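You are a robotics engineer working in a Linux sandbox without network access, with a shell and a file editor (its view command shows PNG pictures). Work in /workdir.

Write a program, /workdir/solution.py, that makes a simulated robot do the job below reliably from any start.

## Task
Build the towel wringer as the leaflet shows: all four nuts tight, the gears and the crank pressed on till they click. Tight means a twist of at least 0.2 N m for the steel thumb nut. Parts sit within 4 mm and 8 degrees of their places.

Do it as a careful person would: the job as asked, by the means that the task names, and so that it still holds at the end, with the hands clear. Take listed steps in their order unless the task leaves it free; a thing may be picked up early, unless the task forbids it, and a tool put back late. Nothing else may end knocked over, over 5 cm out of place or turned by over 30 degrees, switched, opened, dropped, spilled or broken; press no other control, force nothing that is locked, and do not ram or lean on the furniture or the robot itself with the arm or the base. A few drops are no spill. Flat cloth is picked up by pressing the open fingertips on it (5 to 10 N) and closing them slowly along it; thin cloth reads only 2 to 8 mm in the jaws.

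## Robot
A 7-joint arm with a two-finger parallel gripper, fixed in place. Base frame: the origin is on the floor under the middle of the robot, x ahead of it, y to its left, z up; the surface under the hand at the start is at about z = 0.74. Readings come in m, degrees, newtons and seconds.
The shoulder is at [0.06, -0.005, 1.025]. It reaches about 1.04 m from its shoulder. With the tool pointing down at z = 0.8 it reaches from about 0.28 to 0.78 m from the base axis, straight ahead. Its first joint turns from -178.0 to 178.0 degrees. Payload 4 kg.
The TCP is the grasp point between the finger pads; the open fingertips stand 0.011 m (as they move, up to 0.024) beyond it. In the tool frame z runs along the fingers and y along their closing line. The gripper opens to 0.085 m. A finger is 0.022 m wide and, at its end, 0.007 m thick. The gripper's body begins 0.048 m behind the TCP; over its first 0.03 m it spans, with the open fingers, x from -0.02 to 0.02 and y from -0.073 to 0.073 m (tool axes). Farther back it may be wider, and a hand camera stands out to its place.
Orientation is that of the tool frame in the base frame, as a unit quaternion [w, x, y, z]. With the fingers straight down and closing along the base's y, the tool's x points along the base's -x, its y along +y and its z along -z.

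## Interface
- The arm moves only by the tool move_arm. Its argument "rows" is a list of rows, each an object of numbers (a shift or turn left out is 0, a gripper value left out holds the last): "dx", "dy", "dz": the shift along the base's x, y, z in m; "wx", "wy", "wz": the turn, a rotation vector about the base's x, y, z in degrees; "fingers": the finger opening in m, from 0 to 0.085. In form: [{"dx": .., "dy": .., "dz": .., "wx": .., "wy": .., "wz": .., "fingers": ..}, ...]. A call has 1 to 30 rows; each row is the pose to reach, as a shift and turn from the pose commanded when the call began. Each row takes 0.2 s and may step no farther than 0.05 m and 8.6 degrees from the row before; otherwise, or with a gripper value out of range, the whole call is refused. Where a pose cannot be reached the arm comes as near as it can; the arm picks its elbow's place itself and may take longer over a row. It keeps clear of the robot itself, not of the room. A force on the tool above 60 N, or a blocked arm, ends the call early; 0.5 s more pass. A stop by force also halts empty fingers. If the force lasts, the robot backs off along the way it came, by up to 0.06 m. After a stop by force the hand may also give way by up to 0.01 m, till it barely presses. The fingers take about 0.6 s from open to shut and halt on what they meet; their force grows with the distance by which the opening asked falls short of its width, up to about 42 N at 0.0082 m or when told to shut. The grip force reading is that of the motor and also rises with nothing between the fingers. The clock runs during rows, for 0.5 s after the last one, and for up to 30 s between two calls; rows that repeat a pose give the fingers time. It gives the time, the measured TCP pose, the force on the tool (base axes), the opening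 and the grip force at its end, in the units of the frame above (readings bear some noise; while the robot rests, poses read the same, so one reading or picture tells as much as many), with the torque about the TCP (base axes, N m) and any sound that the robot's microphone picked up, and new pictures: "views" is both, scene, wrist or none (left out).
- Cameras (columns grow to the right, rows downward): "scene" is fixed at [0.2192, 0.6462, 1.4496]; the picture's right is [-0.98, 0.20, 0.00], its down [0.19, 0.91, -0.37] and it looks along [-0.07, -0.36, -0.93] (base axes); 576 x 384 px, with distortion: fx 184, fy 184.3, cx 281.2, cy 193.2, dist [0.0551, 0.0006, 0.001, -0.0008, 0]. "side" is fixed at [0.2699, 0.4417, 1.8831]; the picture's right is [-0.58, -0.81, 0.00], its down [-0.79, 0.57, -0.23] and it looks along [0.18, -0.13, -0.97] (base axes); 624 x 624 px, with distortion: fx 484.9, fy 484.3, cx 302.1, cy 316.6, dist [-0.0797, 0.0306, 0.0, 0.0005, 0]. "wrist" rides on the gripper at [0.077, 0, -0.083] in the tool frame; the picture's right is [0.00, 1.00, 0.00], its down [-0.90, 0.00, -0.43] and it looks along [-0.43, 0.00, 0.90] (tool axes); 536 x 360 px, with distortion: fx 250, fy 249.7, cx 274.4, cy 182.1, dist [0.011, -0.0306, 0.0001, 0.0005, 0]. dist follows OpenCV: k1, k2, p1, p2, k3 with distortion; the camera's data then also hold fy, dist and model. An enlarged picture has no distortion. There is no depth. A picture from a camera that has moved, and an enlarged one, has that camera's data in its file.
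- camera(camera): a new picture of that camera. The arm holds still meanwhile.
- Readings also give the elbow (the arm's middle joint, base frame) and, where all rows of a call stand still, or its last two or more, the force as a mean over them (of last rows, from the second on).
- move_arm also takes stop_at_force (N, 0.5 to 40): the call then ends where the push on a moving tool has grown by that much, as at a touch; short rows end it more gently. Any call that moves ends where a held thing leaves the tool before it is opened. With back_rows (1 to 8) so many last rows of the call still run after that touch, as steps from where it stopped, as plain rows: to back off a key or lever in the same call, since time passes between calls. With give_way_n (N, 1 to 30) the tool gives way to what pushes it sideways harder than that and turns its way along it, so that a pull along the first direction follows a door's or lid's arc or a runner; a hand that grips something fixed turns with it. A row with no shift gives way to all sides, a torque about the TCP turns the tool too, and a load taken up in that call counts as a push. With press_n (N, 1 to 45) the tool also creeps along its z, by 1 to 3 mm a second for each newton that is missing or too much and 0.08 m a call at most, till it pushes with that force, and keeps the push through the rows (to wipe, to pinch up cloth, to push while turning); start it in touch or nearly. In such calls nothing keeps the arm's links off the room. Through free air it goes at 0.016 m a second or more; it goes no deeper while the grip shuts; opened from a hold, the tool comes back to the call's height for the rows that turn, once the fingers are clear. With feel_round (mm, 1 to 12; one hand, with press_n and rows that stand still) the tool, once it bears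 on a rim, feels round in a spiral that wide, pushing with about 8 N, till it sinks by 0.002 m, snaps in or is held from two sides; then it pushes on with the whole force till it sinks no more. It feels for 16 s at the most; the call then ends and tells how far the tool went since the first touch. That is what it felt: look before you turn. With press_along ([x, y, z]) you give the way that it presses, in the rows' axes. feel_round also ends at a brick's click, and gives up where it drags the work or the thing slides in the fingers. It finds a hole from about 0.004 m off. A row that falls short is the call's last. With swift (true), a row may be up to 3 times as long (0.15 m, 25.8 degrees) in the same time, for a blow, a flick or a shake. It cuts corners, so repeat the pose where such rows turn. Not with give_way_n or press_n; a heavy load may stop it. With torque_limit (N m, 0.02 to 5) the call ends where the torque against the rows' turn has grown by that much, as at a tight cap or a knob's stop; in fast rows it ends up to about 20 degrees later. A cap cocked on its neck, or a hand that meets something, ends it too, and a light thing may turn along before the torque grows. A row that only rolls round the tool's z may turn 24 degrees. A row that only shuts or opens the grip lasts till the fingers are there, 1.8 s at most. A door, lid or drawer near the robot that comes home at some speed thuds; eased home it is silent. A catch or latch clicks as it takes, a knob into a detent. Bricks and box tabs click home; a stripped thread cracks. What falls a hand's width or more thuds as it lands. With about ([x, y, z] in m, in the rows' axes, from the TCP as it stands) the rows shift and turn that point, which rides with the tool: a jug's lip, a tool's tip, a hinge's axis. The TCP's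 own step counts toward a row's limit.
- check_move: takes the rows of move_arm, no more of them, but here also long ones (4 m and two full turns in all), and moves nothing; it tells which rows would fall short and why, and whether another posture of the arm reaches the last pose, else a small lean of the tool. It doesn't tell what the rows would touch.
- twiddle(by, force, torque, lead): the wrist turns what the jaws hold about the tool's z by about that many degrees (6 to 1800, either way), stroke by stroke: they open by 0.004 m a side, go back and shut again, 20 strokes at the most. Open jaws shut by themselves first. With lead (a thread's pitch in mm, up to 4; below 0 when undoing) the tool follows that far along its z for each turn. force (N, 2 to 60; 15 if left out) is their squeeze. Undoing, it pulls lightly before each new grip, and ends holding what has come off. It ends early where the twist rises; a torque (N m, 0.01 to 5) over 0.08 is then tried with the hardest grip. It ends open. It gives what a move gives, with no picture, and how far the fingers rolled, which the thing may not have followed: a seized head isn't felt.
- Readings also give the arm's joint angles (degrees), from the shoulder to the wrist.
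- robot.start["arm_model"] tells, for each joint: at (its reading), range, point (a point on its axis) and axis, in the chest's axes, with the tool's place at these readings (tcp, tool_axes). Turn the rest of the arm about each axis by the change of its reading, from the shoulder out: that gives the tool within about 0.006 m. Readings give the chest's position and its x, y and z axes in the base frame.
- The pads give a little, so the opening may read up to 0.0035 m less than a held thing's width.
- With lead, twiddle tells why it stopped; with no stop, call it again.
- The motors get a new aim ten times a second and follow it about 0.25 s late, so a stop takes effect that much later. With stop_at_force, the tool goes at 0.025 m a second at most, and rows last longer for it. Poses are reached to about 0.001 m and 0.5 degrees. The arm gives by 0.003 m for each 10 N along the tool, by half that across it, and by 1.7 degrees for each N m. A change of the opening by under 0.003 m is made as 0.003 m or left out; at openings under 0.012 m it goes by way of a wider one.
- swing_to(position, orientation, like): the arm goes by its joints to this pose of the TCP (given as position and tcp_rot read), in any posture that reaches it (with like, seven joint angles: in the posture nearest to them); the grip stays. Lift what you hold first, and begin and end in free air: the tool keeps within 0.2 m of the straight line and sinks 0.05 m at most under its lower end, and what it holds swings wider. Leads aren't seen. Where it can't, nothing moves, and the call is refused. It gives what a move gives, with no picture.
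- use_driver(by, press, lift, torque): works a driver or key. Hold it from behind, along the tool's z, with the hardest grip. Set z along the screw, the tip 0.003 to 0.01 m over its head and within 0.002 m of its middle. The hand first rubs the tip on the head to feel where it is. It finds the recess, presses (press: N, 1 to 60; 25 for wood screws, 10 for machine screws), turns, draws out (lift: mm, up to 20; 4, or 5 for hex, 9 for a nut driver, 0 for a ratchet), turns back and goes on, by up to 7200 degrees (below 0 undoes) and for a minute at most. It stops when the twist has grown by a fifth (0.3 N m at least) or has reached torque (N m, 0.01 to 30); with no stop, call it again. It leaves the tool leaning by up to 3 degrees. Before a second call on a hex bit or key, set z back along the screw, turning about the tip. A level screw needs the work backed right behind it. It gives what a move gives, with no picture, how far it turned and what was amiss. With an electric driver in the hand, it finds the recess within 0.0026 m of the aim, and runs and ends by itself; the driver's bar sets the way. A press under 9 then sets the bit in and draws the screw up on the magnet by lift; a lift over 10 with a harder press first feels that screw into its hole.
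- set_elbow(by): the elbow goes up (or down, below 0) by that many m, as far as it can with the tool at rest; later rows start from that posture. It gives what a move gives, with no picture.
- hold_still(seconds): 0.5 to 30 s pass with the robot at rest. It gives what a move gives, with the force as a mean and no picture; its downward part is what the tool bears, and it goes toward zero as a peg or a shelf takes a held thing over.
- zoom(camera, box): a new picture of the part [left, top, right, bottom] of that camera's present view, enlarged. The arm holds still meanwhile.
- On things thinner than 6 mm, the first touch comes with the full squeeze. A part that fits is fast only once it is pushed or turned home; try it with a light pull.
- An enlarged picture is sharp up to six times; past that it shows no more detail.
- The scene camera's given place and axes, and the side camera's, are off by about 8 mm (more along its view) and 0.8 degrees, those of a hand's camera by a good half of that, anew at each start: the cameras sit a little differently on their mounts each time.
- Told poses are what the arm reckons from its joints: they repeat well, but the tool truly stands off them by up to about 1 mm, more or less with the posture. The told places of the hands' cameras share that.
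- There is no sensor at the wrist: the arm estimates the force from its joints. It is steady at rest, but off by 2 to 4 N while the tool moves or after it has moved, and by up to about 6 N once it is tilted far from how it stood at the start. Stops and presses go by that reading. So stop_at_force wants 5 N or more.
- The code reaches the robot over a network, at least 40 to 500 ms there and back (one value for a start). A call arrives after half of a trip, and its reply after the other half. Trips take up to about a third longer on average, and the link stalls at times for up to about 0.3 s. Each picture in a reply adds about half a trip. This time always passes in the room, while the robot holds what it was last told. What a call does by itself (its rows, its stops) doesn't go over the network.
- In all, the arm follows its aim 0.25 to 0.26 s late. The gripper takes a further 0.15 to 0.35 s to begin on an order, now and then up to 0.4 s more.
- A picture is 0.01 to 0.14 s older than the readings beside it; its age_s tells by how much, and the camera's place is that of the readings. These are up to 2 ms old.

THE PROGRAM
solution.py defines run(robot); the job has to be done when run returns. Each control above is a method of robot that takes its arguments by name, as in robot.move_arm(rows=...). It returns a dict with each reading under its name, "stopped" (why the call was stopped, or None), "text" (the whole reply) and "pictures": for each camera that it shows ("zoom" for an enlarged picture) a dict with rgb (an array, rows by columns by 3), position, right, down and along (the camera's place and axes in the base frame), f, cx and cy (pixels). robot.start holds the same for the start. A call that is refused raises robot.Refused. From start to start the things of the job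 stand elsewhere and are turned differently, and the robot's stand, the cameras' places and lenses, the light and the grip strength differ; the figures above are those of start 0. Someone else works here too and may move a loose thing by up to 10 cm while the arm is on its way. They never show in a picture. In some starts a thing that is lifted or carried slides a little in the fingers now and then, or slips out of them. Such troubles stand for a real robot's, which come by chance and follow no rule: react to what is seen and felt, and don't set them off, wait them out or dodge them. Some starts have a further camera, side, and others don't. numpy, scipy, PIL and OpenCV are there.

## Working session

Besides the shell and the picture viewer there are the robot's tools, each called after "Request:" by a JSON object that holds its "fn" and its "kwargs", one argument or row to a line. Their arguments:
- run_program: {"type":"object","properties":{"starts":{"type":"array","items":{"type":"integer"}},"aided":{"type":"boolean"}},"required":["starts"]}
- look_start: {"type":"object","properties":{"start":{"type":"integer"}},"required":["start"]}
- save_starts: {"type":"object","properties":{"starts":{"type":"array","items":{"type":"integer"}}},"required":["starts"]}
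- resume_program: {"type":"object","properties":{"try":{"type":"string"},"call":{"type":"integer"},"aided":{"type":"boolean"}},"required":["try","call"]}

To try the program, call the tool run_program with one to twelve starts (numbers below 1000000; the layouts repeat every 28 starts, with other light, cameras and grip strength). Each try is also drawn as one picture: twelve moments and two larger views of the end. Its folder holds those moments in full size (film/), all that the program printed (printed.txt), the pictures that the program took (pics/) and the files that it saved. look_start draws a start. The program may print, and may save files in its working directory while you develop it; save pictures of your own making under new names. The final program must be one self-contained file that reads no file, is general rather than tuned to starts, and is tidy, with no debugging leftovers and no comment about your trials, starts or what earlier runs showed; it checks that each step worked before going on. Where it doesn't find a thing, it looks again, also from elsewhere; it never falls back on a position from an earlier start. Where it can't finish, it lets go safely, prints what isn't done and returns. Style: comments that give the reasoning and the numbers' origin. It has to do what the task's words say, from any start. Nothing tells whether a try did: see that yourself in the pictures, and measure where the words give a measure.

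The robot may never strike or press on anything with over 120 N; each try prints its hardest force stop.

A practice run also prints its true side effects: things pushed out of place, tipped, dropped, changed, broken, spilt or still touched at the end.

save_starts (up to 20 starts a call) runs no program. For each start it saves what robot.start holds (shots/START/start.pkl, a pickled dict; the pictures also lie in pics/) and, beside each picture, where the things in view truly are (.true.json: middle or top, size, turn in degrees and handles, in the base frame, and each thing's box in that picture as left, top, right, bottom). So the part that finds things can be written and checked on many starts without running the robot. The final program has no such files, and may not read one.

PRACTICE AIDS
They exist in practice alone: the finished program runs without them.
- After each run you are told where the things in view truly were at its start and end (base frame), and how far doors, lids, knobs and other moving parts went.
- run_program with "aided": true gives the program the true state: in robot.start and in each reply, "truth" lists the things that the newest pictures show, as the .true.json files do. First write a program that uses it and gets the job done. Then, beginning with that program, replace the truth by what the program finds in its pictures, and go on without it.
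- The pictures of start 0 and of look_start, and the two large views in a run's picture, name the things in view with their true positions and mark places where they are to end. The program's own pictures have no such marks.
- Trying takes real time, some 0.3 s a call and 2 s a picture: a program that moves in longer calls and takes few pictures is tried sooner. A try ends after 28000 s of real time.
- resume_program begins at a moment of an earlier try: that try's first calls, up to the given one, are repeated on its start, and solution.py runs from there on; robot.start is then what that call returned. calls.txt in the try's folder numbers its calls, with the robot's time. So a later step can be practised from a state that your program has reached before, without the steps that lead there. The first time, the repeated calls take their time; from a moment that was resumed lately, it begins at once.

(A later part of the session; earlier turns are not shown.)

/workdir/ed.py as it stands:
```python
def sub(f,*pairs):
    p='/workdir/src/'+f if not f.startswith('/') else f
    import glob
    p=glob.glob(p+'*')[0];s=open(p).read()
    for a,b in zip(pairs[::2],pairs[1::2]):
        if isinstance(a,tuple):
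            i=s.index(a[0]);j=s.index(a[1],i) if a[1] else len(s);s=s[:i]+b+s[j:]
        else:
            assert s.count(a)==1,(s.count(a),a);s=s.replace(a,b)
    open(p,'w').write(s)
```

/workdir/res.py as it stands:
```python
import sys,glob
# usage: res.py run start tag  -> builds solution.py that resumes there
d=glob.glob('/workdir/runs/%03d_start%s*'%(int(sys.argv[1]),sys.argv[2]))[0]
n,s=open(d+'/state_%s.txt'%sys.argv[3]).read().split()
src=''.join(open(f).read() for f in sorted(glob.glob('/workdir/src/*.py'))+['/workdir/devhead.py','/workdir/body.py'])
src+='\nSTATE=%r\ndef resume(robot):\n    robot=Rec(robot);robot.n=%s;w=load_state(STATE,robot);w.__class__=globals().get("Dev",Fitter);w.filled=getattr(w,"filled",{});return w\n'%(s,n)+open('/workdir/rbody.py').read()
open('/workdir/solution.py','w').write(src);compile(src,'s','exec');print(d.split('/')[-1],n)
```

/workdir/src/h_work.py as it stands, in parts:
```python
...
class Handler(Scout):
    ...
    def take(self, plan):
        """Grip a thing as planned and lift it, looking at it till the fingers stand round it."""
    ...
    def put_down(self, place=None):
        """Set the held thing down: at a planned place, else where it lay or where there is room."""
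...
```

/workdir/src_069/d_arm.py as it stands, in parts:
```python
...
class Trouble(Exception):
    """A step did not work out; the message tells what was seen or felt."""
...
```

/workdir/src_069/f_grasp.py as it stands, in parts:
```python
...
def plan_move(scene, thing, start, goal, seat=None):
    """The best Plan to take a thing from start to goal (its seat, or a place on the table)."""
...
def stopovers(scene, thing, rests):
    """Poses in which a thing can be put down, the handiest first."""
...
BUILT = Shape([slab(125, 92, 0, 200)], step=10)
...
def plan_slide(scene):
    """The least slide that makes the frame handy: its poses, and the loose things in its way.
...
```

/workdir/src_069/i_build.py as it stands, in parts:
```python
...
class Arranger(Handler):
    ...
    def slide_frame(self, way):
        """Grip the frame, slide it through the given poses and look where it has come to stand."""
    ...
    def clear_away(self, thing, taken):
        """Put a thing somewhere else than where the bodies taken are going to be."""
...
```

```bash
cd /workdir && grep -n "laid\|rests" src/*.py | cut -c1-170; sed -n '/^class Kind/,/^FRAME/p' src/c_parts.py | head -70; sed -n '/^class Thing/,/^class Scene/p' src/e_scene.py
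```

```text
src/c_parts.py:36:    is round). It is laid out turned by laid, with its lowest point raised over the table; tipped
src/c_parts.py:43:                 laid=(0 * Z,), raised=0, tipped=(), wobble=0, skin=None, bore=(), sure=0.42):
src/c_parts.py:51:        self.laid = [self.resting(turn(rotvec), raised) for rotvec in laid]
src/c_parts.py:52:        self.rests = [self.resting(turn(rotvec), 0) for rotvec in (*laid, *tipped)]
src/c_parts.py:98:    "lower roller", 1, period=0, step=2, laid=(90 * Y,), raised=5.6,
src/c_parts.py:104:    "upper roller", 1, period=0, step=2, laid=(90 * Y,), raised=5.6,
src/c_parts.py:131:GEAR.rests[1][2, 3] = 21.5      # on its edge, it stands lower than the tips of its teeth suggest
src/c_parts.py:135:    laid=[rotvec_of(turn(1.5 * Y) @ turn(s * 90 * X)) for s in SIDES] + [0 * X],
src/c_parts.py:150:    "leaflet", 1, period=360, step=10, sure=0.3, laid=(60 * X,),
src/c_parts.py:252:def candidates(views, kind, rests, props=()):
src/c_parts.py:254:    guesses = [(score, pose, index) for index, view in enumerate(views) for rest in rests
src/f_grasp.py:200:def stopovers(scene, thing, rests):
src/f_grasp.py:203:    for spot, rest in itertools.product(free_spots(scene, thing), rests):
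src/f_grasp.py:219:    def by_way_of(rests, onward):
src/f_grasp.py:222:        for pose in stopovers(scene, thing, rests):
src/f_grasp.py:243:    plan, lasts = by_way_of([kind.rests[len(kind.laid) - 1]], cost_to_seat)
src/f_grasp.py:246:    on_a_side = [rest for rest in kind.rests if abs(rest[2, 2]) < 0.1]
src/g_look.py:283:        for rest, yaw in itertools.product(kind.rests, range(0, 360, 30)):
src/g_look.py:359:        rests = [shift(z=scene.table) @ rest for rest in kind.laid + kind.rests * fallen]
src/g_look.py:360:        for hint, pose in candidates(self.past(views), kind, rests):
src/g_look.py:363:            rests = [shift(z=scene.table + ledge) @ rest for ledge in LEDGES for rest in kind.rests]
src/g_look.py:366:            for hint, pose in candidates(self.past(views), kind, rests, props):
src/h_work.py:167:                                    stopovers(self.scene, thing, thing.kind.rests))
src/i_build.py:105:        for pose in stopovers(crowded, thing, thing.kind.laid[::-1]):
class Kind:
    """What is known of one kind of thing.

    body maps materials to the solids by which it is sought; the first one leads the search.
    details are further solids. period is the turn about its z that leaves it unchanged (0 if it
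    is round). It is laid out turned by laid, with its lowest point raised over the table; tipped
    lists the other turns in which it can come to rest, and wobble is the doubt about those. sure
    is the edge support from which it counts as seen: chance edges give up to 0.35, a well
    modelled thing 0.5 and more. bore gives the heights of the two mouths of a dark bore.
    """

    def __init__(self, name, count, body, details=(), rims=(), period=180, step=1.5,
                 laid=(0 * Z,), raised=0, tipped=(), wobble=0, skin=None, bore=(), sure=0.42):
        self.name, self.count, self.period = name, count, period
        self.wobble, self.bore, self.sure = wobble, bore, sure
        solids = [solid for group in body.values() for solid in group]
        self.shape = Shape(solids + list(details), rims, step)
        self.rough = Shape(solids, rims, self.shape.radius / 7)
        self.small = self.shape.radius < 70     # held, it shows whole in one picture
        self.skin = skin or {name: self.inside(group) for name, group in body.items()}
        self.laid = [self.resting(turn(rotvec), raised) for rotvec in laid]
        self.rests = [self.resting(turn(rotvec), 0) for rotvec in (*laid, *tipped)]

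    @staticmethod
    def inside(solids):
        shape = Shape(solids, step=100)
        points = np.random.default_rng(0).uniform(shape.corners.min(0), shape.corners.max(0),
                                                  (1500, 3))
        return points[shape.distance(points) < -0.5][:30]

    def foot(self, pose):
        return apply(pose, self.shape.corners)[:, 2].min()

    def resting(self, pose, height):
        return shift(z=height - self.foot(pose)) @ pose

    def looks(self, pose):
        """The materials that show from above in a pose, each with points of it."""
        if self.bore and abs(pose[2, 2]) > 0.9:
            return {"hole": np.array([self.bore[int(pose[2, 2] > 0)] * Z]), **self.skin}
        return self.skin


UPRIGHT_X, STUD_Y, PEG_Y = 100, 28, 66.1
STUDS = [(s * UPRIGHT_X, t * STUD_Y) for s, t in CORNERS]
PEGS = [(s * UPRIGHT_X, t * PEG_Y) for s, t in CORNERS]

FRAME = Kind(
class Thing:
    """One part of the kit, where it is believed to be."""

    def __init__(self, kind, pose):
        self.kind, self.pose = kind, pose
        self.built_in = None        # its pose in the frame's axes, once it is there
        self.barred = []            # tool poses at which the hand failed to get at it

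    @property
    def centre(self):
        return apply(self.pose, self.kind.shape.centre)

    @property
    def body(self):
        return self.kind.shape, self.pose

    def bars(self, tool):
        return any(norm(rotvec_of(tool @ inv(other))) < 25 and norm((tool - other)[:3, 3]) < 14
                   for other in self.barred)


def gap(bodies, others, enough=30.0):
    """The least distance between two lists of (shape, pose), up to enough."""
    for one, two in itertools.product(bodies, others):
        apart = norm(apply(one[1], one[0].centre) - apply(two[1], two[0].centre))
        if apart < one[0].radius + two[0].radius + max(enough, 0):
            for (shape, pose), (other, other_pose) in ((one, two), (two, one)):
                points = apply(inv(pose) @ other_pose, other.feelers)
                near = np.all(np.abs(points - shape.centre) < shape.half + max(enough, 0), axis=1)
                if near.any():
                    enough = min(enough, shape.distance(points[near]).min())
    return enough


def depth_in(outline, points):
    """How far inside a convex outline on the table each point is."""
    return -np.max(points[:, :2] @ outline.equations[:, :2].T + outline.equations[:, 2], axis=1)


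def finger_bodies(pose, opening):
    return [(finger_shape(round(opening)), pose)]


def hand_bodies(pose, opening):
    """(shape, pose) of the fingers, the wrist and the forearm, for a tool pose."""
    wrist = apply(pose, -WRIST_TO_TCP * Z)
    bearing, shoulder, elbow = reach_for(wrist)
    forearm = shift(*wrist) @ turn(bearing * Z) @ turn((shoulder + elbow) * Y)
    return finger_bodies(pose, opening) + [(WRIST_SHAPE, pose), (FOREARM_SHAPE, forearm)]


def around_shoulder(bearing, radius, height):
    return apply(turn(bearing * Z), (radius, 0, height)) + SHOULDER * (1, 1, 0)


def from_shoulder(point):
    """A point's bearing and level distance from the shoulder."""
    return heading(point - SHOULDER), norm((point - SHOULDER)[:2])


def looking(eye, target, roll=0):
    """The tool pose for a look from eye at target; unrolled, the camera is on the far side."""
    along = unit(target - eye)
    right = unit(np.cross(np.cross(along, np.cross(eye - SHOULDER, Z)), along))
    return from_axes(right, np.cross(along, right), along, eye) @ turn(roll * Z) @ inv(CAMERA)


def raised(pose, height, bend, aside):
    """Postures for a pose taken to a height: straight up first, then by up to aside mm off that."""
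    out = unit((apply(pose, -WRIST_TO_TCP * Z) - SHOULDER) * (1, 1, 0))
    ways = [0 * out, -10 * out] + [far * apply(turn(angle * Z), out) for far in (25, 50, 90, 150)
                                   for angle in (180, 0, 135, -135, 90, -90) if far <= aside]
    for way in ways if height > pose[2, 3] else ways[:1]:
        joints = posture(shift(*way[:2], max(0, height - pose[2, 3])) @ pose, bend)
        if joints is not None:
            yield joints


class Scene:
```

```bash
cd /workdir && sed -n 135,495p src/i_build.py; cat body.py rbody.py
```

```text
        board.pose = self.close_up(board)[0]
        self.ease(board.pose @ shift(z=15) @ hook)
        if self.feel(-15 * Z, 2) < 2.5:
            self.feel(-(pull + 5) * board.pose[:3, 1], 4, BUMP)
            board.pose = board.pose @ shift(y=5 + (inv(board.pose) @ arm.pose - hook)[1, 3])
        self.ease(shift(*10 * board.pose[:3, 1] + 40 * Z) @ arm.aim)
        self.check_place(board)
        return True


# ---------------------------------------------------------------------------------------------
# Building the wringer.
# ---------------------------------------------------------------------------------------------

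PITCH = 1.0     # mm; the studs are M6
TIGHT = 0.3     # N m: the 0.2 that is asked for, and the 0.1 by which the torque reading wavers
STROKE = 264    # degrees of one turning stroke, well inside the last joint's range
PRESS_FITS = (GEAR, CRANK)


class Fitter(Arranger):
    """Builds the parts in, checking each by eye, by feel and by ear."""

    def __init__(self, robot):
        super().__init__(robot)
        self.filled = {}        # the part that has been put into each seat

    def fetch(self, seat):
        """Get a part for a seat into the fingers, by way of the table if need be: its Station."""
        scene, kind = self.scene, seat.kind
        goal = scene.frame.pose @ seat.pose
        for _ in range(4):
            if not scene.loose(kind):
                self.survey([kind], fallen=True)
            loose = scene.loose(kind)
            if not loose:
                raise Trouble("it is nowhere to be seen")
            # One that has stuck on its way into the seat has to be taken before any other.
            loose = [thing for thing in loose if self.offset(seat, thing.pose)[1] < 20] or loose
            plans = [plan_move(scene, thing, thing.pose, goal, seat) for thing in loose]
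            plan = min(filter(None, plans), key=first, default=None)
            # A board that the jaws reach only aslant is better drawn nearer, where there is room.
            square = plan and abs(plan.grasp.pose[2, 1]) < 0.1
            if kind is BOARD and not square and self.draw_near(loose):
                continue
            if plan:
                self.take(plan)
                return plan.place
            plan = next(filter(None, (plan_stopover(scene, thing, seat) for thing in loose)), None)
            if not plan:
                self.find_again(loose[0])       # it may lie otherwise than was thought
                break
            log("stopover", plan.place.pose[:3, 3])
            self.take(plan)
            self.put_down(plan.place)
        raise Trouble("the hand can't get a fitting grip on it")

    def offset(self, seat, pose):
        """How far out of its seat a part at this pose is, and how far beside its way in."""
        way = (inv(self.scene.frame.pose) @ pose - seat.pose)[:3, 3]
        return way @ seat.out, norm(np.cross(way, seat.out))

    def height(self, seat):
        """How far out of its seat the held part is."""
        return self.offset(seat, self.arm.pose @ self.hold)[0]

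    def line_up(self, seat, place):
        """Bring the held part before its seat, judging both in the same pictures: its Station."""
        frame = self.scene.frame
        home = inv(frame.pose) @ place.pose

        def tool_at(before):
            return frame.pose @ shift(*(seat.entry + before) * seat.out) @ home @ inv(self.hold)

        # A nut hides its stud, so it is held beside it for the looks.
        aside = shift(-24 * (seat.kind is NUT))
        looks, sought = [12, 5], False
        while looks:
            if self.has_slid():
                place = self.place_for(frame.pose @ seat.pose, seat)
                if not place:
                    raise Trouble("it has slid too far in the fingers")
                home = inv(frame.pose) @ place.pose
            change = inv(self.arm.aim) @ tool_at(12)
            if norm(change[:3, 3]) > 30 or norm(rotvec_of(change)) > 10:
                self.travel(tool_at(30))
            self.ease(tool_at(looks.pop(0)) @ aside)
            near = apply(frame.pose @ home, seat.kind.shape.centre)
            if not self.measure_frame(self.measure_hold(), near) and not sought:
                self.find_frame_again()
                looks, sought = [12, 5], True
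        self.ease(tool_at(3))
        return place

    def slide_in(self, seat, end, spiral):
        """Push the held part along its way till it is end mm from home; tells if it got there.

        Where it catches, it is felt in along a spiral of so many mm.
        """
        arm, out = self.arm, self.scene.frame.pose[:3, :3] @ seat.out
        for _ in range(3):
            # Slowly where it may catch, faster in between, and slowly again at the end.
            for mark, step in ((seat.entry - 6, 1), (end + 5, 3), (end, 1)):
                height = self.height(seat)
                if end <= mark < height - 0.5 and self.feel((mark - height) * out, step) > 2.5:
                    break
            height = self.height(seat)
            log("slid to %.1f of %.1f" % (height, end))
            if height < end + 3.5 or arm.clicked and seat.kind in PRESS_FITS:
                return True
            early = height - seat.entry
            if early > 1.2:
                # It stands out of the fingers farther than was thought, which also misled the eye.
                self.hold = self.gripped = shift(*-early * out @ arm.pose[:3, :3]) @ self.gripped
                return False
            sank = arm.follow([arm.aim] * 3, press_n=8, feel_round=spiral,
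                              press_along=(-out).tolist())
            log("FELT to %.1f" % self.height(seat))
            if not sank or self.height(seat) > height - 1.5:
                break
        return False

    def press_on(self, out):
        """Press harder and harder till it clicks; by 25 N, the part would slide in the fingers."""
        for force in (10, 14, 18, 22):
            self.arm.follow([self.arm.aim] * 10, press_n=force, press_along=(-out).tolist())
            if self.arm.clicked:
                return True
        return False

    def insert(self, seat, place):
        """Put the held part into its seat and let go of it."""
        arm, thing, frame = self.arm, self.held, self.scene.frame
        out = frame.pose[:3, :3] @ seat.out
        for spiral in (3, 5, 5):
            try:
                place = self.line_up(seat, place)
            except Trouble:
                if self.holding() or self.offset(seat, arm.pose @ self.hold)[1] > 4:
                    raise
                break       # it slipped out right before its seat, and may have fallen in
            out, arm.clicked = frame.pose[:3, :3] @ seat.out, False
            # A part that is not dropped is aimed a little past its place, to be felt bearing.
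            there = self.slide_in(seat, place.drop or seat.thread - 1.5, spiral)
            height = self.height(seat)
            if seat.kind in PRESS_FITS:
                there = height < 8 and self.press_on(out)
            elif height < seat.entry - 40:
                there = True        # so deep in its guides, it settles best once it is let go
            if there:
                break
            self.check_grip()
            self.feel((seat.entry + 12 - height) * out, 3, 20)
            if seat.kind is GEAR and height < 2:
                self.put_down()
                thing.pose = thing.pose @ OVERTURNED
                raise Trouble("it goes home without a click, as if the wrong way round")
        else:
            raise Trouble("it does not go in")
        self.let_go(place.play)
        thing.built_in = min(likes(seat.kind, seat.pose),
                             key=lambda like: norm(rotvec_of(inv(frame.pose @ like) @ thing.pose)))
        thing.pose, self.filled[seat] = frame.pose @ thing.built_in, thing
        if not seat.thread:
            self.ease(shift(*45 * out) @ arm.aim)

    def unseat(self, seat, pose=None):
        """Count a seat's part as loose again: at a pose, or wherever it is found."""
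        thing = self.filled.pop(seat)
        thing.built_in = None
        if pose is None:
            self.find_again(thing)
        else:
            thing.pose = pose
        raise Trouble("it is not in its place")

    def screw_down(self, seat, nut):
        """Run a nut down its stud in long strokes, then try it with the torque."""
        arm, frame = self.arm, self.scene.frame
        upright = turn(from_shoulder(nut.centre)[0] * Z) @ FINGERS_DOWN
        opening, left = GRASPS[NUT][0].width + 9, seat.thread

        def tool_at(roll):
            # The fingertips end 3.5 mm above the nut's foot, which keeps them off the bridge.
            foot = apply(frame.pose @ seat.pose, left * Z)[2]
            return shift(*nut.pose[:2, 3], foot + 3.5 + fingertip(24)) @ upright @ turn(roll * Z)

        def roll(by, opening, **options):
            angles = *np.linspace(0, by, int(abs(by) / 22.1) + 2), by       # a row may roll by 24
            return arm.follow([arm.aim @ turn(angle * Z) for angle in angles], opening, **options)

        def roll_to(angle):
            self.freely(roll(angle - rotvec_of(inv(upright) @ arm.aim)[2], opening))

        def go_to(angle):
            roll_to(angle)
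            self.ease(tool_at(angle))

        def measure():
            # Two looks from opposite sides give its axis and its height.
            nut.pose, views = frame.pose @ seat.pose @ shift(z=left), []
            for angle in (90, -90):
                roll_to(angle)
                views.append(self.picture(nut.centre, 25))
            nut.pose, support = fit(self.past(views, nut), NUT.shape, nut.pose,
                                    (1.5, 1.5, 3, 0.1, 0.1, 0.1), (4, 3, 2, 1.2, 0.8))
            log("nut at", (inv(frame.pose @ seat.pose) @ nut.pose)[:3, 3], support)
            height, beside = self.offset(seat, nut.pose)
            if support < 0.75 * NUT.sure or beside > 3:
                self.unseat(seat)
            return height

        if norm((tool_at(0) - arm.aim)[:3, 3]) > 15:
            self.open_to(opening)
            self.travel(tool_at(0))
        left = measure()
        for _ in range(4):
            for _ in range(int(max(left + 0.3, 0) / PITCH * 360 / STROKE) + 1):
                left = max(0, left - PITCH * STROKE / 360)
                go_to(-STROKE / 2)
                if roll(STROKE, 0, torque_limit=1.5 * TIGHT) and left < 1.5:
                    break
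            go_to(-90)
            tight = arm.call("twiddle", by=360, torque=TIGHT, lead=PITCH)
            go_to(90)
            left = measure()
            if tight and left < 1.5:
                return self.ease(shift(z=30) @ arm.aim)
        raise Trouble("it does not get tight")

    def vantages(self, thing):
        """Tool poses to look at a part in the frame from; first the near ones that show much."""
        arm, lens = self.arm, self.past([self.lens], thing)[0]

        def merit(pose, joints):
            lens.pose, lens.hand = pose @ CAMERA, finger_bodies(pose, arm.opening)
            seen = lens.sees(lens.trace(thing.kind.rough, thing.pose)[0])
            return min(seen.mean(), 0.6) - np.abs(joints - arm.joints).max() / 600

        options = [(merit(arm.aim, arm.joints) + 0.1, arm.aim)]
        distance = 235 + thing.kind.shape.radius / 2
        for side, slope, roll in itertools.product(range(0, 360, 30), (40, 60, 80), (0, 60, -60)):
            way = (self.scene.frame.pose @ turn(side * Z) @ turn(-slope * Y))[:3, 0]
            pose = looking(thing.centre + distance * way, thing.centre, roll)
            if posture(pose) is not None:
                options.append((merit(pose, posture(pose)), pose))
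        return map(second, sorted(options, key=first, reverse=True))

    def stuck_pose(self, seat, thing, views):
        """A part's best pose and its support, if it may have stuck anywhere on its way in."""
        kind, axes = thing.kind, self.scene.frame.pose[:3, :3]
        lies = [(up, 0 * X) for up in range(0, seat.entry + 4, 3)]
        # A small part may also have toppled where that way begins, and a long one hang by one end.
        if kind.small:
            lies += [(seat.entry - 3, by * axis) for by in range(-75, 76, 15) for axis in (X, Y)]
        else:
            lies += [(up, s * np.degrees(up / 90) * Y) for up in range(3, 20, 3) for s in SIDES]
        guesses = [shift(*up * axes @ seat.out) @ turn(axes @ tilt, thing.centre) @ thing.pose
                   for up, tilt in lies]
        return max((fit(self.past(views, thing), kind.shape, guess, ASKEW, (5, 3, 2, 1.2))
                    for guess in guesses), key=second)

    def inspect(self, seat, thing):
        """Make sure that a part sits in its place, from up to three sides where it shows well."""
        kind, home, views = thing.kind, thing.pose, []
        halfway = self.scene.frame.pose[:3, :3] @ seat.out * seat.entry / 2
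        for stand in self.vantages(thing):
            sight = thing.centre - apply(stand, CAMERA[:3, 3])
            if any(angle_between(sight, thing.centre - view.eye) < 25 for view in views):
                continue
            if stand is not self.arm.aim:
                if not self.passable([stand], 20):
                    continue
                self.travel(stand)
            pose, support, seen = self.close_up(thing, (), (1, 1, 2, 1, 1, 1),
                                                (3, 2, 1.2, 0.8, 0.8))
            # By chance, a wrong pose can have up to 0.1 more support than the true one.
            best = support > max(kind.sure, self.stuck_pose(seat, thing, seen)[1] - 0.18)
            # The task allows 4 mm and 8 degrees.
            if best and norm((pose - home)[:3, 3]) < 3.8 and norm(rotvec_of(pose @ inv(home))) < 6:
                return
            views.append(self.picture(thing.centre + halfway,
                                      kind.shape.radius + norm(halfway) + 6))
            if len(views) == 3:
                break
        pose, support = self.stuck_pose(seat, thing, views)
        log("NOT SEATED", (pose - home)[:3, 3], rotvec_of(pose @ inv(home)), support)
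        self.unseat(seat, pose if support > kind.sure else None)

    def feel_pan(self, seat, pan):
        """Make sure that the pan is not on the ridge round its place, which is too low to see."""
        above = Grasp(shift(z=60) @ turn(90 * Z) @ FINGERS_DOWN, 0, 0 * Z, 0)
        pose, heights = min(reaches(likes(PAN, pan.pose), above), key=first)[1], []
        self.open_to(0)
        for beside in (50, 0):      # the frame's plate, then the pan's floor
            self.travel(pose @ shift(y=beside) @ above.pose)
            self.ease(shift(z=-25) @ self.arm.aim)
            heights.append(self.feel(-15 * Z, 1))
            self.ease(shift(z=35) @ self.arm.aim)
        log("pan at", np.array(heights))
        # To the touch its floor is 4 mm thick; the ridge adds 3 mm.
        if heights[1] - heights[0] > 5.2:
            self.unseat(seat, shift(z=3) @ pan.pose)

    def build_in(self, seat):
        if seat not in self.filled:
            self.insert(seat, self.fetch(seat))
        (self.screw_down if seat.thread else self.inspect)(seat, self.filled[seat])
        if seat.kind is PAN:
            self.feel_pan(seat, self.filled[seat])

    def recover(self):
        """After a trouble: have the fingers empty, and know where the part is that they held."""
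        thing = self.held
        if thing:
            self.arm.grip(0)
            if self.holding():
                return self.put_down()
            self.let_go(8)
            self.find_again(thing)

    def persist(self, step, *arguments):
        """Do a step, starting it afresh after a trouble."""
        for left in range(7, -1, -1):
            try:
                self.recover()
                return step(*arguments)
            except Trouble as trouble:
                log("TROUBLE", trouble)
                if not left:
                    raise

    def look_round(self):
        if not self.scene.frame:
            self.find_frame()
        self.survey()
        self.scene.fence()
        log("missing", [kind.name for kind in self.missing()])

    def stand_clear(self):
        self.travel(self.overview(from_shoulder(self.arm.pose[:3, 3])[0], 450))


def run(robot):
    fitter = Fitter(robot)
    steps = [(f"fitting the {seat.kind.name}", fitter.build_in, seat) for seat in SEATS]
    # The pan goes in before the frame is slid, since it lies where the frame may have to go.
    steps[:1] = [("finding the kit", fitter.look_round), steps[0],
                 ("setting the frame within reach", fitter.set_frame_handy)]
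    try:
        while steps:
            fitter.persist(*steps[0][1:])
            steps.pop(0)
        print("The wringer is built.")
    except Exception as trouble:        # whatever it was, the hand still has to let go safely
        print(f"Gave up on {steps[0][0]}: {trouble}.")
        print("Not done: " + ", ".join(step[0] for step in steps) + ".")
    try:
        fitter.persist(fitter.stand_clear)
    except Trouble as trouble:
        print(f"The hand could not be brought clear: {trouble}.")
def job(w,first_seat=-1,last=19):
    try:
        if first_seat<0: w.persist(w.look_round);checkpoint(w,'survey')
        for i in range(max(first_seat,0),last):
            if i==1: w.persist(w.set_frame_handy);checkpoint(w,'handy')
            w.persist(w.build_in,SEATS[i]);checkpoint(w,'s%d'%i)
        w.stand_clear();w.picture();log('ALL DONE')
    except Exception: log(traceback.format_exc())
def run(robot): job(Fitter(Rec(robot)))
def run(robot): job(resume(robot),18,19)
```

```bash
cd /workdir && cp -r src src_070 && cat > t.py <<'EOF'
from ed import sub
sub('i_','''        scene, frame = self.scene, self.scene.frame
        for _ in range(10):
            for spare''','''        scene, frame, unmovable = self.scene, self.scene.frame, []
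        for _ in range(10):
            for spare''',
'plan_slide(scene)\n','plan_slide(scene, unmovable)\n',
'''            if blocking:
                self.clear_away(blocking[0], [(BUILT, pose) for pose in way[::2]])
            else:
                self.slide_frame(way)
''','''            if not blocking:
                self.slide_frame(way)
            elif not self.clear_away(blocking[0], [(BUILT, pose) for pose in way[::2]]):
                unmovable.append(blocking[0])
''',
'''        """Put a thing somewhere else than where the bodies taken are going to be."""
        crowded = copy.copy(self.scene)
        crowded.fixtures = crowded.fixtures + taken
        for pose in stopovers(crowded, thing, thing.kind.laid[::-1]):
            plan = plan_move(self.scene, thing, thing.pose, pose)
            if plan:
                self.take(plan)
                return self.put_down(plan.place)
        raise Trouble(f"a {thing.kind.name} is in the frame's way")
''','''        """Put a thing elsewhere than where the bodies taken are going to be; tells if it could."""
        kind, crowded = thing.kind, copy.copy(self.scene)
        crowded.fixtures = crowded.fixtures + taken
        # Upright is best for later on, but what has fallen may be movable only as it lies.
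        for rests in (kind.laid[::-1], kind.rests[len(kind.laid):]):
            for pose in stopovers(crowded, thing, rests):
                plan = plan_move(self.scene, thing, thing.pose, pose)
                if plan:
                    self.take(plan)
                    self.put_down(plan.place)
                    return True
        return False
''')
sub('f_','def plan_slide(scene):','def plan_slide(scene, unmovable):',
'if thing.kind.small and thing not in riding]','if thing.kind.small and thing not in riding + unmovable]')
EOF
python t.py; awk 'length>100' src/*.py | grep -v ' log('; grep -n "small = " src/f_grasp.py
```

```text
    small = [thing for thing in scene.things if thing.kind.small and thing not in riding + unmovable]
301:    small = [thing for thing in scene.things if thing.kind.small and thing not in riding + unmovable]
```

```bash
cd /workdir && cat > t.py <<'EOF'
from ed import sub
sub('f_','''    small = [thing for thing in scene.things if thing.kind.small and thing not in riding + unmovable]
''','''    small = [thing for thing in scene.things
             if thing.kind.small and thing not in riding + unmovable]
''')
EOF
python t.py; echo 'def run(robot): job(resume(robot),1,2)' > rbody.py; python res.py 70 200 s0
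```

```text
070_start200 122
```

Request:
{"fn": "resume_program", "kwargs": {
  "try": "070_start200",
  "call": 122
}}

```text
start 200: the program ran to its end; ended at 569 s after 122 calls; force stops 0; side effects: none; picture: runs/071_start200/film.png
truly, at the start (base frame, m): wringer frame middle [0.655, -0.26, 0.841], turned 28.0 degrees; drip pan middle [0.502, -0.145, 0.751], turned 58.0 degrees; bearing block middle [0.399, -0.387, 0.753], turned -122.0 degrees; pressure saddle middle [0.296, -0.331, 0.752], turned -129.0 degrees; coil spring middle [0.239, -0.497, 0.753], turned 84.0 degrees; bearing block middle [0.206, -0.435, 0.753], turned -148.0 degrees; pressure saddle middle [0.31, -0.661, 0.752], turned -14.0 degrees; coil spring middle [0.404, -0.309, 0.753], turned 96.0 degrees; lower roller middle [0.685, 0.089, 0.768], turned 136.0 degrees; upper roller middle [0.749, 0.04, 0.768], turned 136.0 degrees; feed board middle [0.884, -0.023, 0.762], turned -141.0 degrees; feed board middle [0.932, -0.082, 0.762], turned -141.0 degrees; bridge middle [0.437, -0.554, 0.762], turned -135.0 degrees; steel thumb nut middle [0.344, -0.368, 0.747], turned -139.0 degrees; steel thumb nut middle [0.524, -0.578, 0.747], turned -101.0 degrees; steel thumb nut middle [0.44, -0.26, 0.747], turned -172.0 degrees
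truly, at the end (base frame, m): wringer frame middle [0.563, -0.267, 0.841], turned 20.0 degrees; drip pan middle [0.564, -0.267, 0.763], turned 20.0 degrees; bearing block middle [0.469, -0.301, 0.818], turned -161.0 degrees; pressure saddle middle [0.296, -0.331, 0.752], turned -129.0 degrees; coil spring middle [0.239, -0.497, 0.753], turned 84.0 degrees; bearing block middle [0.206, -0.435, 0.753], turned -148.0 degrees; pressure saddle middle [0.31, -0.661, 0.752], turned -14.0 degrees; coil spring middle [0.404, -0.309, 0.753], turned 96.0 degrees; lower roller middle [0.685, 0.089, 0.768], turned 136.0 degrees; upper roller middle [0.749, 0.04, 0.768], turned 136.0 degrees; feed board middle [0.884, -0.023, 0.762], turned -141.0 degrees; feed board middle [0.932, -0.082, 0.762], turned -141.0 degrees; bridge middle [0.437, -0.554, 0.762], turned -135.0 degrees; steel thumb nut middle [0.344, -0.368, 0.747], turned -139.0 degrees; steel thumb nut middle [0.524, -0.578, 0.747], turned -101.0 degrees; steel thumb nut middle [0.539, -0.101, 0.752], turned -57.0 degrees
```

```bash
cd /workdir && grep -E '^(take|slide|TROUBLE|lie|frame again|==|ALL)|left the tool' runs/071_start200/log.txt | cut -c1-170
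```

```text
slide [-101.18  -16.78    0.  ] [  0.   0. -10.] ['thumb nut']
take thumb nut 0.1 [ 440.02 -260.28  747.59] [ 0.    0.   28.41] [ 0.  0. -1.] 14.0 0
  #135 move_arm {'rows': 6} t 315.4 [ 440.1 -259.7  886.1] F [1.1, -1.3, -2.7] w 0.0 34.6 q [-34, 30, 2, 97, -1, 52, -24] stopped in row 5: the held thing left the tool; 
TROUBLE a move through free air ended early (stopped in row 5: the held thing left the tool; the commanded pose is now the measured one)
lie [0.64 0.64 0.64 0.64 0.64 0.64 0.64 0.64] 0.44820904836162845 [  0.    -0.    -1.   755.09]
slide [-101.18  -16.78    0.  ] [  0.   0. -10.] ['thumb nut']
take thumb nut 5.5 [ 447.35 -308.45  747.59] [  0.   13.8 -11.3] [ 0.   -0.71  0.71] 9.0 0
slide [-101.18  -16.78    0.  ] [  0.   0. -10.] []
frame again [7.05 1.73 0.  ] [-0.    0.   -0.17] 0.5956125903107835
slide [-18.95  -6.39   0.  ] [0. 0. 0.] []
frame again [-1.84 -0.51  0.  ] [-0.    0.    0.05] 0.6034911760804478
== checkpoint handy call 214 real 177
take bearing block 1.4 [ 398.85 -387.11  753.09] [ 0.    0.   39.05] [ 0.  0. -1.] 14.0 16
== checkpoint s1 call 242 real 219
ALL DONE
```

```bash
cd /workdir && cat src/a_geom.py src/b_view.py
```

```text
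import contextlib
import copy
import itertools
from collections import namedtuple
from functools import cached_property, lru_cache
from operator import itemgetter

import cv2
import numpy as np
from scipy.spatial import ConvexHull
from scipy.spatial.transform import Rotation

# ---------------------------------------------------------------------------------------------
# Geometry. Lengths are in mm, angles in degrees, poses are 4 x 4 matrices.
# ---------------------------------------------------------------------------------------------

X, Y, Z = np.eye(3)
inv = np.linalg.inv
norm = np.linalg.norm
first, second = itemgetter(0), itemgetter(1)


def unit(v):
    return v / np.maximum(norm(v, axis=-1, keepdims=True), 1e-12)


def shift(x=0.0, y=0.0, z=0.0):
    pose = np.eye(4)
    pose[:3, 3] = x, y, z
    return pose


def turn(rotvec, about=(0, 0, 0)):
    pose = np.eye(4)
    pose[:3, :3] = cv2.Rodrigues(np.radians(np.asarray(rotvec, float)))[0]
    pose[:3, 3] = about - pose[:3, :3] @ about
    return pose


def rotvec_of(pose):
    return Rotation.from_matrix(pose[:3, :3]).as_rotvec(degrees=True)


def apply(pose, points):
    return np.asarray(points, float) @ pose[:3, :3].T + pose[:3, 3]


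def from_axes(x, y, z, origin):
    u, _, vt = np.linalg.svd(np.column_stack([x, y, z]))
    pose = shift(*origin)
    pose[:3, :3] = u @ vt
    return pose


def heading(v):
    return np.degrees(np.arctan2(v[1], v[0]))


def levelled(pose):
    """The pose that stands level at z = 0 under this one."""
    return shift(*pose[:2, 3]) @ turn(heading(pose[:, 0]) * Z)


def wrap(angle, period=360):
    return (angle + period / 2) % period - period / 2


def angle_between(a, b):
    return np.degrees(np.arccos(np.clip(unit(a) @ unit(b), -1, 1)))


def across(v):
    """Two unit vectors at right angles to v (or to each row of v) and to each other."""
    a = unit(np.cross(v, np.eye(3)[np.argmin(np.abs(v), axis=-1)]))
    return a, np.cross(unit(v), a)


class Box:
    """A cuboid between the given x, y and z limits."""

    def __init__(self, xs, ys, zs):
        self.low, self.high = np.sort(np.array([xs, ys, zs], float)).T
        self.planes = np.column_stack([np.r_[np.eye(3), -np.eye(3)], np.r_[self.high, -self.low]])
        self.corners = np.array(list(itertools.product(*zip(self.low, self.high))))

    def edges(self, step):
        for a, b in itertools.combinations(self.corners, 2):
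            if np.count_nonzero(a != b) == 1:
                yield line(a, b, step)

    def limbs(self, eye, step):
        return []


class Rod:
    """A cylinder or cut cone from point a to point b."""

    def __init__(self, a, b, radius, end_radius=None):
        self.a, self.b = np.array(a, float), np.array(b, float)
        self.ra, self.rb = radius, radius if end_radius is None else end_radius
        self.axis = unit(self.b - self.a)
        self.slope = (self.ra - self.rb) / norm(self.b - self.a)
        # For hiding and touching it counts as the inscribed twelve-sided prism.
        out = ring((0, 0, 0), self.axis, 1, np.inf)[0]
        sides = unit(out + self.slope * self.axis)
        reach = np.sum(sides * (self.a + out * self.ra * np.cos(np.pi / 12)), axis=1)
        self.planes = np.r_[np.column_stack([sides, reach]),
                            [np.r_[self.axis, self.axis @ self.b]],
                            [np.r_[-self.axis, -self.axis @ self.a]]]
        self.corners = np.r_[self.a + out * self.ra, self.b + out * self.rb]

    def edges(self, step):
        return [ring(self.a, self.axis, self.ra, step), ring(self.b, self.axis, self.rb, step)]

    def limbs(self, eye, step):
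        """The two lines along which the sight from eye grazes the mantle."""
        along = (eye - self.a) @ self.axis
        side = eye - self.a - along * self.axis
        cos = (self.ra - self.slope * along) / max(norm(side), 1e-6)
        if abs(cos) > 0.95:
            return []
        outs = [cos * unit(side) + sign * np.sqrt(1 - cos ** 2) * np.cross(self.axis, unit(side))
                for sign in (1, -1)]
        return [line(self.a + out * self.ra, self.b + out * self.rb, step) for out in outs]


def line(a, b, step):
    """Points about step apart on a straight edge, and its direction at each."""
    count = max(1, round(norm(b - a) / step))
    return a + np.outer((np.arange(count) + 0.5) / count, b - a), np.tile(unit(b - a), (count, 1))


def ring(centre, axis, radius, step):
    """Points about step apart on a circle (twelve at least), and its direction at each."""
    u, v = across(np.asarray(axis, float))
    angles = np.linspace(0, 2 * np.pi, max(12, round(2 * np.pi * radius / step)), endpoint=False)
    out = np.outer(np.cos(angles), u) + np.outer(np.sin(angles), v)
    return centre + radius * out, np.cross(axis, out)


class Shape:
    """A rigid thing: a union of convex solids, and the rims (centre, axis, radius) of its holes."""

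    def __init__(self, solids, rims=(), step=2.0):
        self.solids, self.step = solids, step
        self.corners = np.vstack([s.corners for s in solids])
        self.centre = (self.corners.min(0) + self.corners.max(0)) / 2
        self.half = self.corners.max(0) - self.centre
        self.radius = norm(self.corners - self.centre, axis=1).max()
        self.planes = np.vstack([s.planes for s in solids])
        self.first_plane = np.cumsum([0] + [len(s.planes) for s in solids[:-1]])
        points, tangents = map(np.vstack, zip(*[e for s in solids for e in s.edges(step)]))
        # Where half of a small circle round an edge is solid, it is only a seam in a flat face;
        # where all of it is, the edge is buried.
        u, v = across(tangents)
        solid = sum(self.distance(points + 0.2 * (np.cos(a) * u + np.sin(a) * v)) < 0
                    for a in (np.arange(8) + 0.5) * np.pi / 4)
        real = (solid != 4) & (solid != 8)
        pieces = [(points[real], tangents[real])] + [ring(*rim, step / 2) for rim in rims]
        self.points, self.tangents = map(np.vstack, zip(*pieces))
        self.feelers = np.vstack([self.corners, points[real][::max(1, int(4 / step))]])

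    def distance(self, points):
        """A lower bound on each point's distance from the shape; below 0 inside."""
        heights = points @ self.planes[:, :3].T - self.planes[:, 3]
        return np.maximum.reduceat(heights, self.first_plane, axis=1).min(axis=1)

    def hides(self, eye, points, grow=-0.1):
        """Which of the sight lines from eye to the points pass through the (grown) shape."""
        sights = unit(points - eye)
        if norm(np.cross(sights, self.centre - eye), axis=1).min() > self.radius + 2 * grow:
            return np.zeros(len(points), bool)
        room = self.planes[:, 3] + grow - self.planes[:, :3] @ eye
        rate = (points - eye) @ self.planes[:, :3].T
        cut = room / np.where(np.abs(rate) < 1e-9, 1e-9, rate)
        enter = np.maximum.reduceat(np.where(rate <= -1e-9, cut, 0), self.first_plane, axis=1)
        leave = np.minimum.reduceat(np.where(rate > -1e-9, cut, 1), self.first_plane, axis=1)
        return (np.maximum(enter, 0) < np.minimum(leave, 1)).any(axis=1)

    def outline(self, eye):
        """The edge points and their directions that show from eye, all in the shape's axes."""
        limbs = [limb for s in self.solids for limb in s.limbs(eye, self.step)]
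        points, tangents = map(np.vstack, zip((self.points, self.tangents), *limbs))
        shown = ~self.hides(eye, points)
        return points[shown], tangents[shown]


# ---------------------------------------------------------------------------------------------
# Pictures, and fitting shapes to their edges.
# ---------------------------------------------------------------------------------------------

# Each material's log(red / green) and log(blue / green), less those of the grey table, and the
# spread about that. Taken against the table, they hold in light of any colour.
HUES = {"green": (-0.35, -0.13, 0.09), "blue": (-0.14, 0.30, 0.09), "wood": (0.17, -0.32, 0.09),
        "brass": (0.32, -0.80, 0.25), "red": (0.75, -0.05, 0.17), "brown": (0.45, -0.30, 0.13),
        "grey": (-0.01, 0.04, 0.13)}


def table_colour(pictures):
    """The commonest colour above the fingers: the median of an ever closer choice of pixels."""
    pixels = np.vstack([rgb[:240:4, ::4].reshape(-1, 3) for rgb in pictures]) + 1.0
    for _ in range(3):
        off = np.log(pixels / np.median(pixels, axis=0))
        off = norm(off - 0.8 * off.mean(axis=1, keepdims=True), axis=1)     # shade counts little
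        pixels = pixels[off <= np.percentile(off, 70)]
    return np.median(pixels, axis=0)


class View:
    """A picture without distortion, and its camera.

    white is the table's colour. The told place of the camera is corrected by mount in its own
    axes, and by error, which comes from the arm's joints, in the room's.
    """

    def __init__(self, picture, white, mount=np.eye(4), error=np.eye(4)):
        self.rgb, self.white = np.ascontiguousarray(picture["rgb"], np.uint8), white
        self.size = np.array(self.rgb.shape[1::-1])
        self.told = from_axes(picture["right"], picture["down"], picture["along"],
                              1000 * np.asarray(picture["position"]))
        self.pose = error @ self.told @ mount
        self.focal = np.array([picture["f"], picture.get("fy", picture["f"])])
        # The told centre counts from the corner of the first pixel, arrays from its middle.
        self.middle = np.array([picture["cx"], picture["cy"]]) - 0.5
        if np.any(picture.get("dist", 0)):
            lens = np.vstack([np.column_stack([np.diag(self.focal), self.middle]), Z])
            maps = cv2.initUndistortRectifyMap(lens, np.array(picture["dist"], float), None, lens,
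                                               self.rgb.shape[1::-1], cv2.CV_32FC1)
            self.rgb = cv2.remap(self.rgb, *maps, cv2.INTER_CUBIC, borderMode=cv2.BORDER_REPLICATE)
        self.hand = []          # (shape, pose) of the fingers and of what they hold
        self.blockers = []      # (shape, pose) of whatever else may hide things
        self.paints = {}

    @property
    def eye(self):
        return self.pose[:3, 3]

    @cached_property
    def halved(self):
        """This view at half the size, in which large things are found sooner."""
        (f, fy), (cx, cy) = self.focal / 2, (self.middle + 0.5) / 2
        picture = dict(zip(("right", "down", "along"), self.pose[:3].T), f=f, fy=fy, cx=cx, cy=cy,
                       rgb=cv2.resize(self.rgb, None, fx=0.5, fy=0.5, interpolation=cv2.INTER_AREA),
                       position=self.eye / 1000)
        return View(picture, self.white)

    @cached_property
    def tones(self):
        """Brightness and two colour differences; the root evens out edges in light and shade."""
        mix = np.float32([[1 / 3, 1 / 3, 1 / 3], [0.8, -0.8, 0], [0.4, 0.4, -0.8]])
        return 22 * np.sqrt(cv2.GaussianBlur(self.rgb.astype(np.float32), (0, 0), 0.8) + 10) @ mix.T

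    @cached_property
    def grain(self):
        """The edge strength that the camera's noise alone gives."""
        rows = self.tones[::12]
        return 0.75 * np.median(norm(rows[:, 2:] - rows[:, :-2], axis=2))

    @cached_property
    def edge_maps(self):
        """For normals at 0, 22.5, ... degrees: how clear (0-1) an edge lies within a pixel."""
        down, right = np.gradient(self.tones, axis=(0, 1))
        slopes = [norm(np.float32(np.cos(a)) * right + np.float32(np.sin(a)) * down, axis=2)
                  for a in np.arange(8) * np.pi / 8]
        maps = []
        for k, slope in enumerate(slopes):
            crest = (slope / (cv2.dilate(slope, np.ones((3, 3))) + 1e-6)) ** 3
            strength = np.maximum(slope - 1.5 * slopes[k - 4] - self.grain, 0)
            maps.append(cv2.dilate(crest * strength / (strength + 1.5), np.ones((3, 3))))
        return np.stack(maps)

    def paint(self, name):
        """How much (0-1) each pixel looks like a material."""
        if name not in self.paints:
            rgb = np.log(cv2.GaussianBlur(self.rgb / self.white, (0, 0), 0.7) + 0.02)
            *hue, spread = HUES.get(name, HUES["grey"])
            seen = rgb[..., ::2] - rgb[..., 1:2]
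            depth = np.clip(seen @ hue / np.dot(hue, hue), 0.7, 1.6)    # paler in glare
            like = np.exp(-0.5 * (norm(seen - depth[..., None] * hue, axis=2) / spread) ** 3)
            if name == "print":
                like = np.clip(cv2.blur(self.edge_maps.max(0), (31, 31)) * 3 - 0.3, 0, 1)
            elif name not in HUES:
                # Colourless things differ from the table round them in brightness alone.
                span = self.focal[0] * (0.05 if name == "hole" else 0.6)
                small = cv2.resize(self.rgb, None, fx=min(1, 25 / span), fy=min(1, 25 / span),
                                   interpolation=cv2.INTER_AREA)
                around = cv2.resize(cv2.medianBlur(small, int(min(span, 25)) | 1), tuple(self.size))
                bright = np.mean(rgb - np.log(around / self.white + 0.02), axis=2)
                like = {"white": like * np.clip(bright / 0.15, 0, 1),
                        "black": np.sqrt(like) * np.clip(-bright / 0.25 - 1, 0, 1),
                        "hole": np.clip(-bright / 0.25 - 0.2, 0, 1)}[name]
            self.paints[name] = like.astype(np.float32)
        return self.paints[name]

    def project(self, points):
        local = (np.asarray(points, float) - self.eye) @ self.pose[:3, :3]
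        return self.middle + self.focal * local[..., :2] / np.maximum(local[..., 2:], 1.0)

    def on_level(self, pixels, height):
        xy = (np.reshape(pixels, (-1, 2)) - self.middle) / self.focal
        rays = np.column_stack([xy, np.ones(len(xy))]) @ self.pose[:3, :3].T
        return self.eye + rays * ((height - self.eye[2]) / np.minimum(rays[:, 2:], -1e-3))

    def scale(self, point):
        """Pixels per mm at a point."""
        return self.focal[0] / max((point - self.eye) @ self.pose[:3, 2], 50)

    def covers(self, pixels, margin=0):
        return np.all((pixels >= margin) & (pixels <= self.size - 1 - margin), axis=-1)

    def sees(self, points, margin=4):
        """Which points are in the picture and not behind a blocker."""
        seen = self.covers(self.project(points), margin)
        for shape, pose in self.hand + self.blockers:
            if seen.any():
                back = inv(pose)
                seen[seen] = ~shape.hides(apply(back, self.eye), apply(back, points[seen]), 1.0)
        return seen

    def silhouette(self, bodies, height):
        """A mask of the pixels that show those pieces of some bodies that rise above a height."""
        mask = np.zeros(self.rgb.shape[:2], np.uint8)
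        for shape, pose in bodies:
            for solid in shape.solids:
                corners = apply(pose, solid.corners)
                if corners[:, 2].max() > height:
                    pixels = self.project(corners).clip(-2e4, 2e4).round().astype(np.int32)
                    cv2.fillConvexPoly(mask, cv2.convexHull(pixels), 1)
        return cv2.dilate(mask, np.ones((3, 3))) > 0

    def trace(self, shape, pose):
        """The shape's edge points that show here: in the room, as pixels, and their normals."""
        points, tangents = shape.outline(apply(inv(pose), self.eye))
        points, tangents = apply(pose, points), tangents @ pose[:3, :3].T
        end_on = np.abs(np.sum(tangents * unit(points - self.eye), axis=1)) > 0.97
        points, tangents = points[~end_on], tangents[~end_on]
        pixels = self.project(points)
        return points, pixels, unit(self.project(points + tangents) - pixels)[:, ::-1] * (1, -1)

    def find_edges(self, pixels, normals, reach):
        """The offsets of the three best edges along each normal, and how clear each is (0-1)."""
        steps = np.arange(-reach - 2, reach + 3)[None, :, None]
        profile = 0
        for side in (-1.5, 0, 1.5):
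            at = (pixels + side * normals[:, ::-1] * (1, -1))[:, None] + steps * normals[:, None]
            profile = profile + cv2.remap(self.tones, at.astype(np.float32), None,
                                          cv2.INTER_LINEAR, borderMode=cv2.BORDER_REPLICATE)
        strength = norm(profile[:, 2:] - profile[:, :-2], axis=2) / 6
        left, mid, right = strength[:, :-2], strength[:, 1:-1], strength[:, 2:]
        peaks = np.where((mid >= left) & (mid > right), np.maximum(mid - self.grain, 0), 0)
        offsets = np.arange(-reach, reach + 1) + np.clip(
            0.5 * (right - left) / np.maximum(2 * mid - left - right, 1e-6), -0.5, 0.5)
        best = np.argsort(-peaks, axis=1)[:, :3]
        peaks = np.take_along_axis(peaks, best, 1)
        clear = peaks / (peaks + 1.5) * np.sqrt(peaks / np.maximum(peaks[:, :1], 1e-6))
        return np.take_along_axis(offsets, best, 1), clear


class Match:
    """The edges that a view shows within reach (mm) of a shape's outline."""

    def __init__(self, view, shape, pose, reach):
        points, pixels, normals = view.trace(shape, pose)
        seen = view.sees(points)
        self.view, self.points, self.shown = view, points[seen], seen.mean()
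        if seen.any():
            self.slopes = np.column_stack([
                np.sum((view.project(self.points + 0.1 * axis) - pixels[seen]) * normals[seen], 1)
                for axis in (X, Y, Z)]) * 10
            self.reach = max(2.5, reach * view.scale(self.points.mean(0)))
            self.offsets, self.clear = view.find_edges(pixels[seen], normals[seen],
                                                       int(np.ceil(self.reach)))

    def rates(self, basis):
        """How many pixels each point moves for a mm along, or a degree about, the basis' axes."""
        slopes = self.slopes @ basis[:3, :3]
        return np.hstack([slopes, np.radians(np.cross(apply(inv(basis), self.points), slopes))])

    def pull(self, moved, width):
        """Where the edges draw points that have moved so far, and with what weight.

        Edges beyond about width * reach count as other things'. Neighbouring points share their
        errors, so a whole outline is weighed like 40 points.
        """
        spread = width * self.reach
        near = self.clear * np.exp(-0.5 * ((self.offsets - moved[:, None]) / spread) ** 2) + 1e-9
        total = near.sum(1)
        weight = total / (total + 0.5) / spread ** 2 * 40 / (len(total) + 40)
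        return (near * self.offsets).sum(1) / total, weight

    def support(self):
        """For each point, how clear (0-1) an edge lies on it."""
        return np.max(self.clear * np.exp(-0.5 * (self.offsets / (0.35 * self.reach)) ** 2), axis=1)


def matches_of(views, shape, pose, reach):
    found = [Match(view, shape, pose, reach) for view in views]
    return [match for match in found if len(match.points)]


def settle(matches, rates, doubt, so_far):
    """The step of some unknowns that lays the outlines on the edges; doubt is their prior."""
    step = np.zeros(len(doubt))
    for width in (0.7, 0.5, 0.4, 0.3, 0.3, 0.25):
        normal, right = np.diag(1 / np.square(doubt)), -so_far / np.square(doubt)
        for match, rate in zip(matches, rates):
            goal, weight = match.pull(rate @ step, width)
            normal += rate.T @ (rate * weight[:, None])
            right += rate.T @ (goal * weight)
        step = np.linalg.solve(normal, right)
    return step


def motion(step):
    return shift(*step[:3]) @ turn(step[3:])


def fit(views, shape, pose, doubt, reaches, basis=None):
    """Refine a pose on the views' edges; also gives the share of its outline that they bear out.

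    doubt tells by how much it may be off, along and about the axes of basis (by default the
    room's axes at its middle); reaches tells how far edges are sought in each round.
    """
    basis = shift(*apply(pose, shape.centre)) if basis is None else basis
    local, moved = inv(basis) @ pose, np.zeros(6)
    for reach in reaches:
        matches = matches_of(views, shape, pose, reach)
        here = basis @ shift(*moved[:3])
        moved = moved + settle(matches, [m.rates(here) for m in matches], doubt, moved)
        pose = basis @ motion(moved) @ local
    support = [m.support() for m in matches_of(views, shape, pose, 1.2)]
    return pose, sum(s.sum() for s in support) / (sum(len(s) for s in support) + 10)
```

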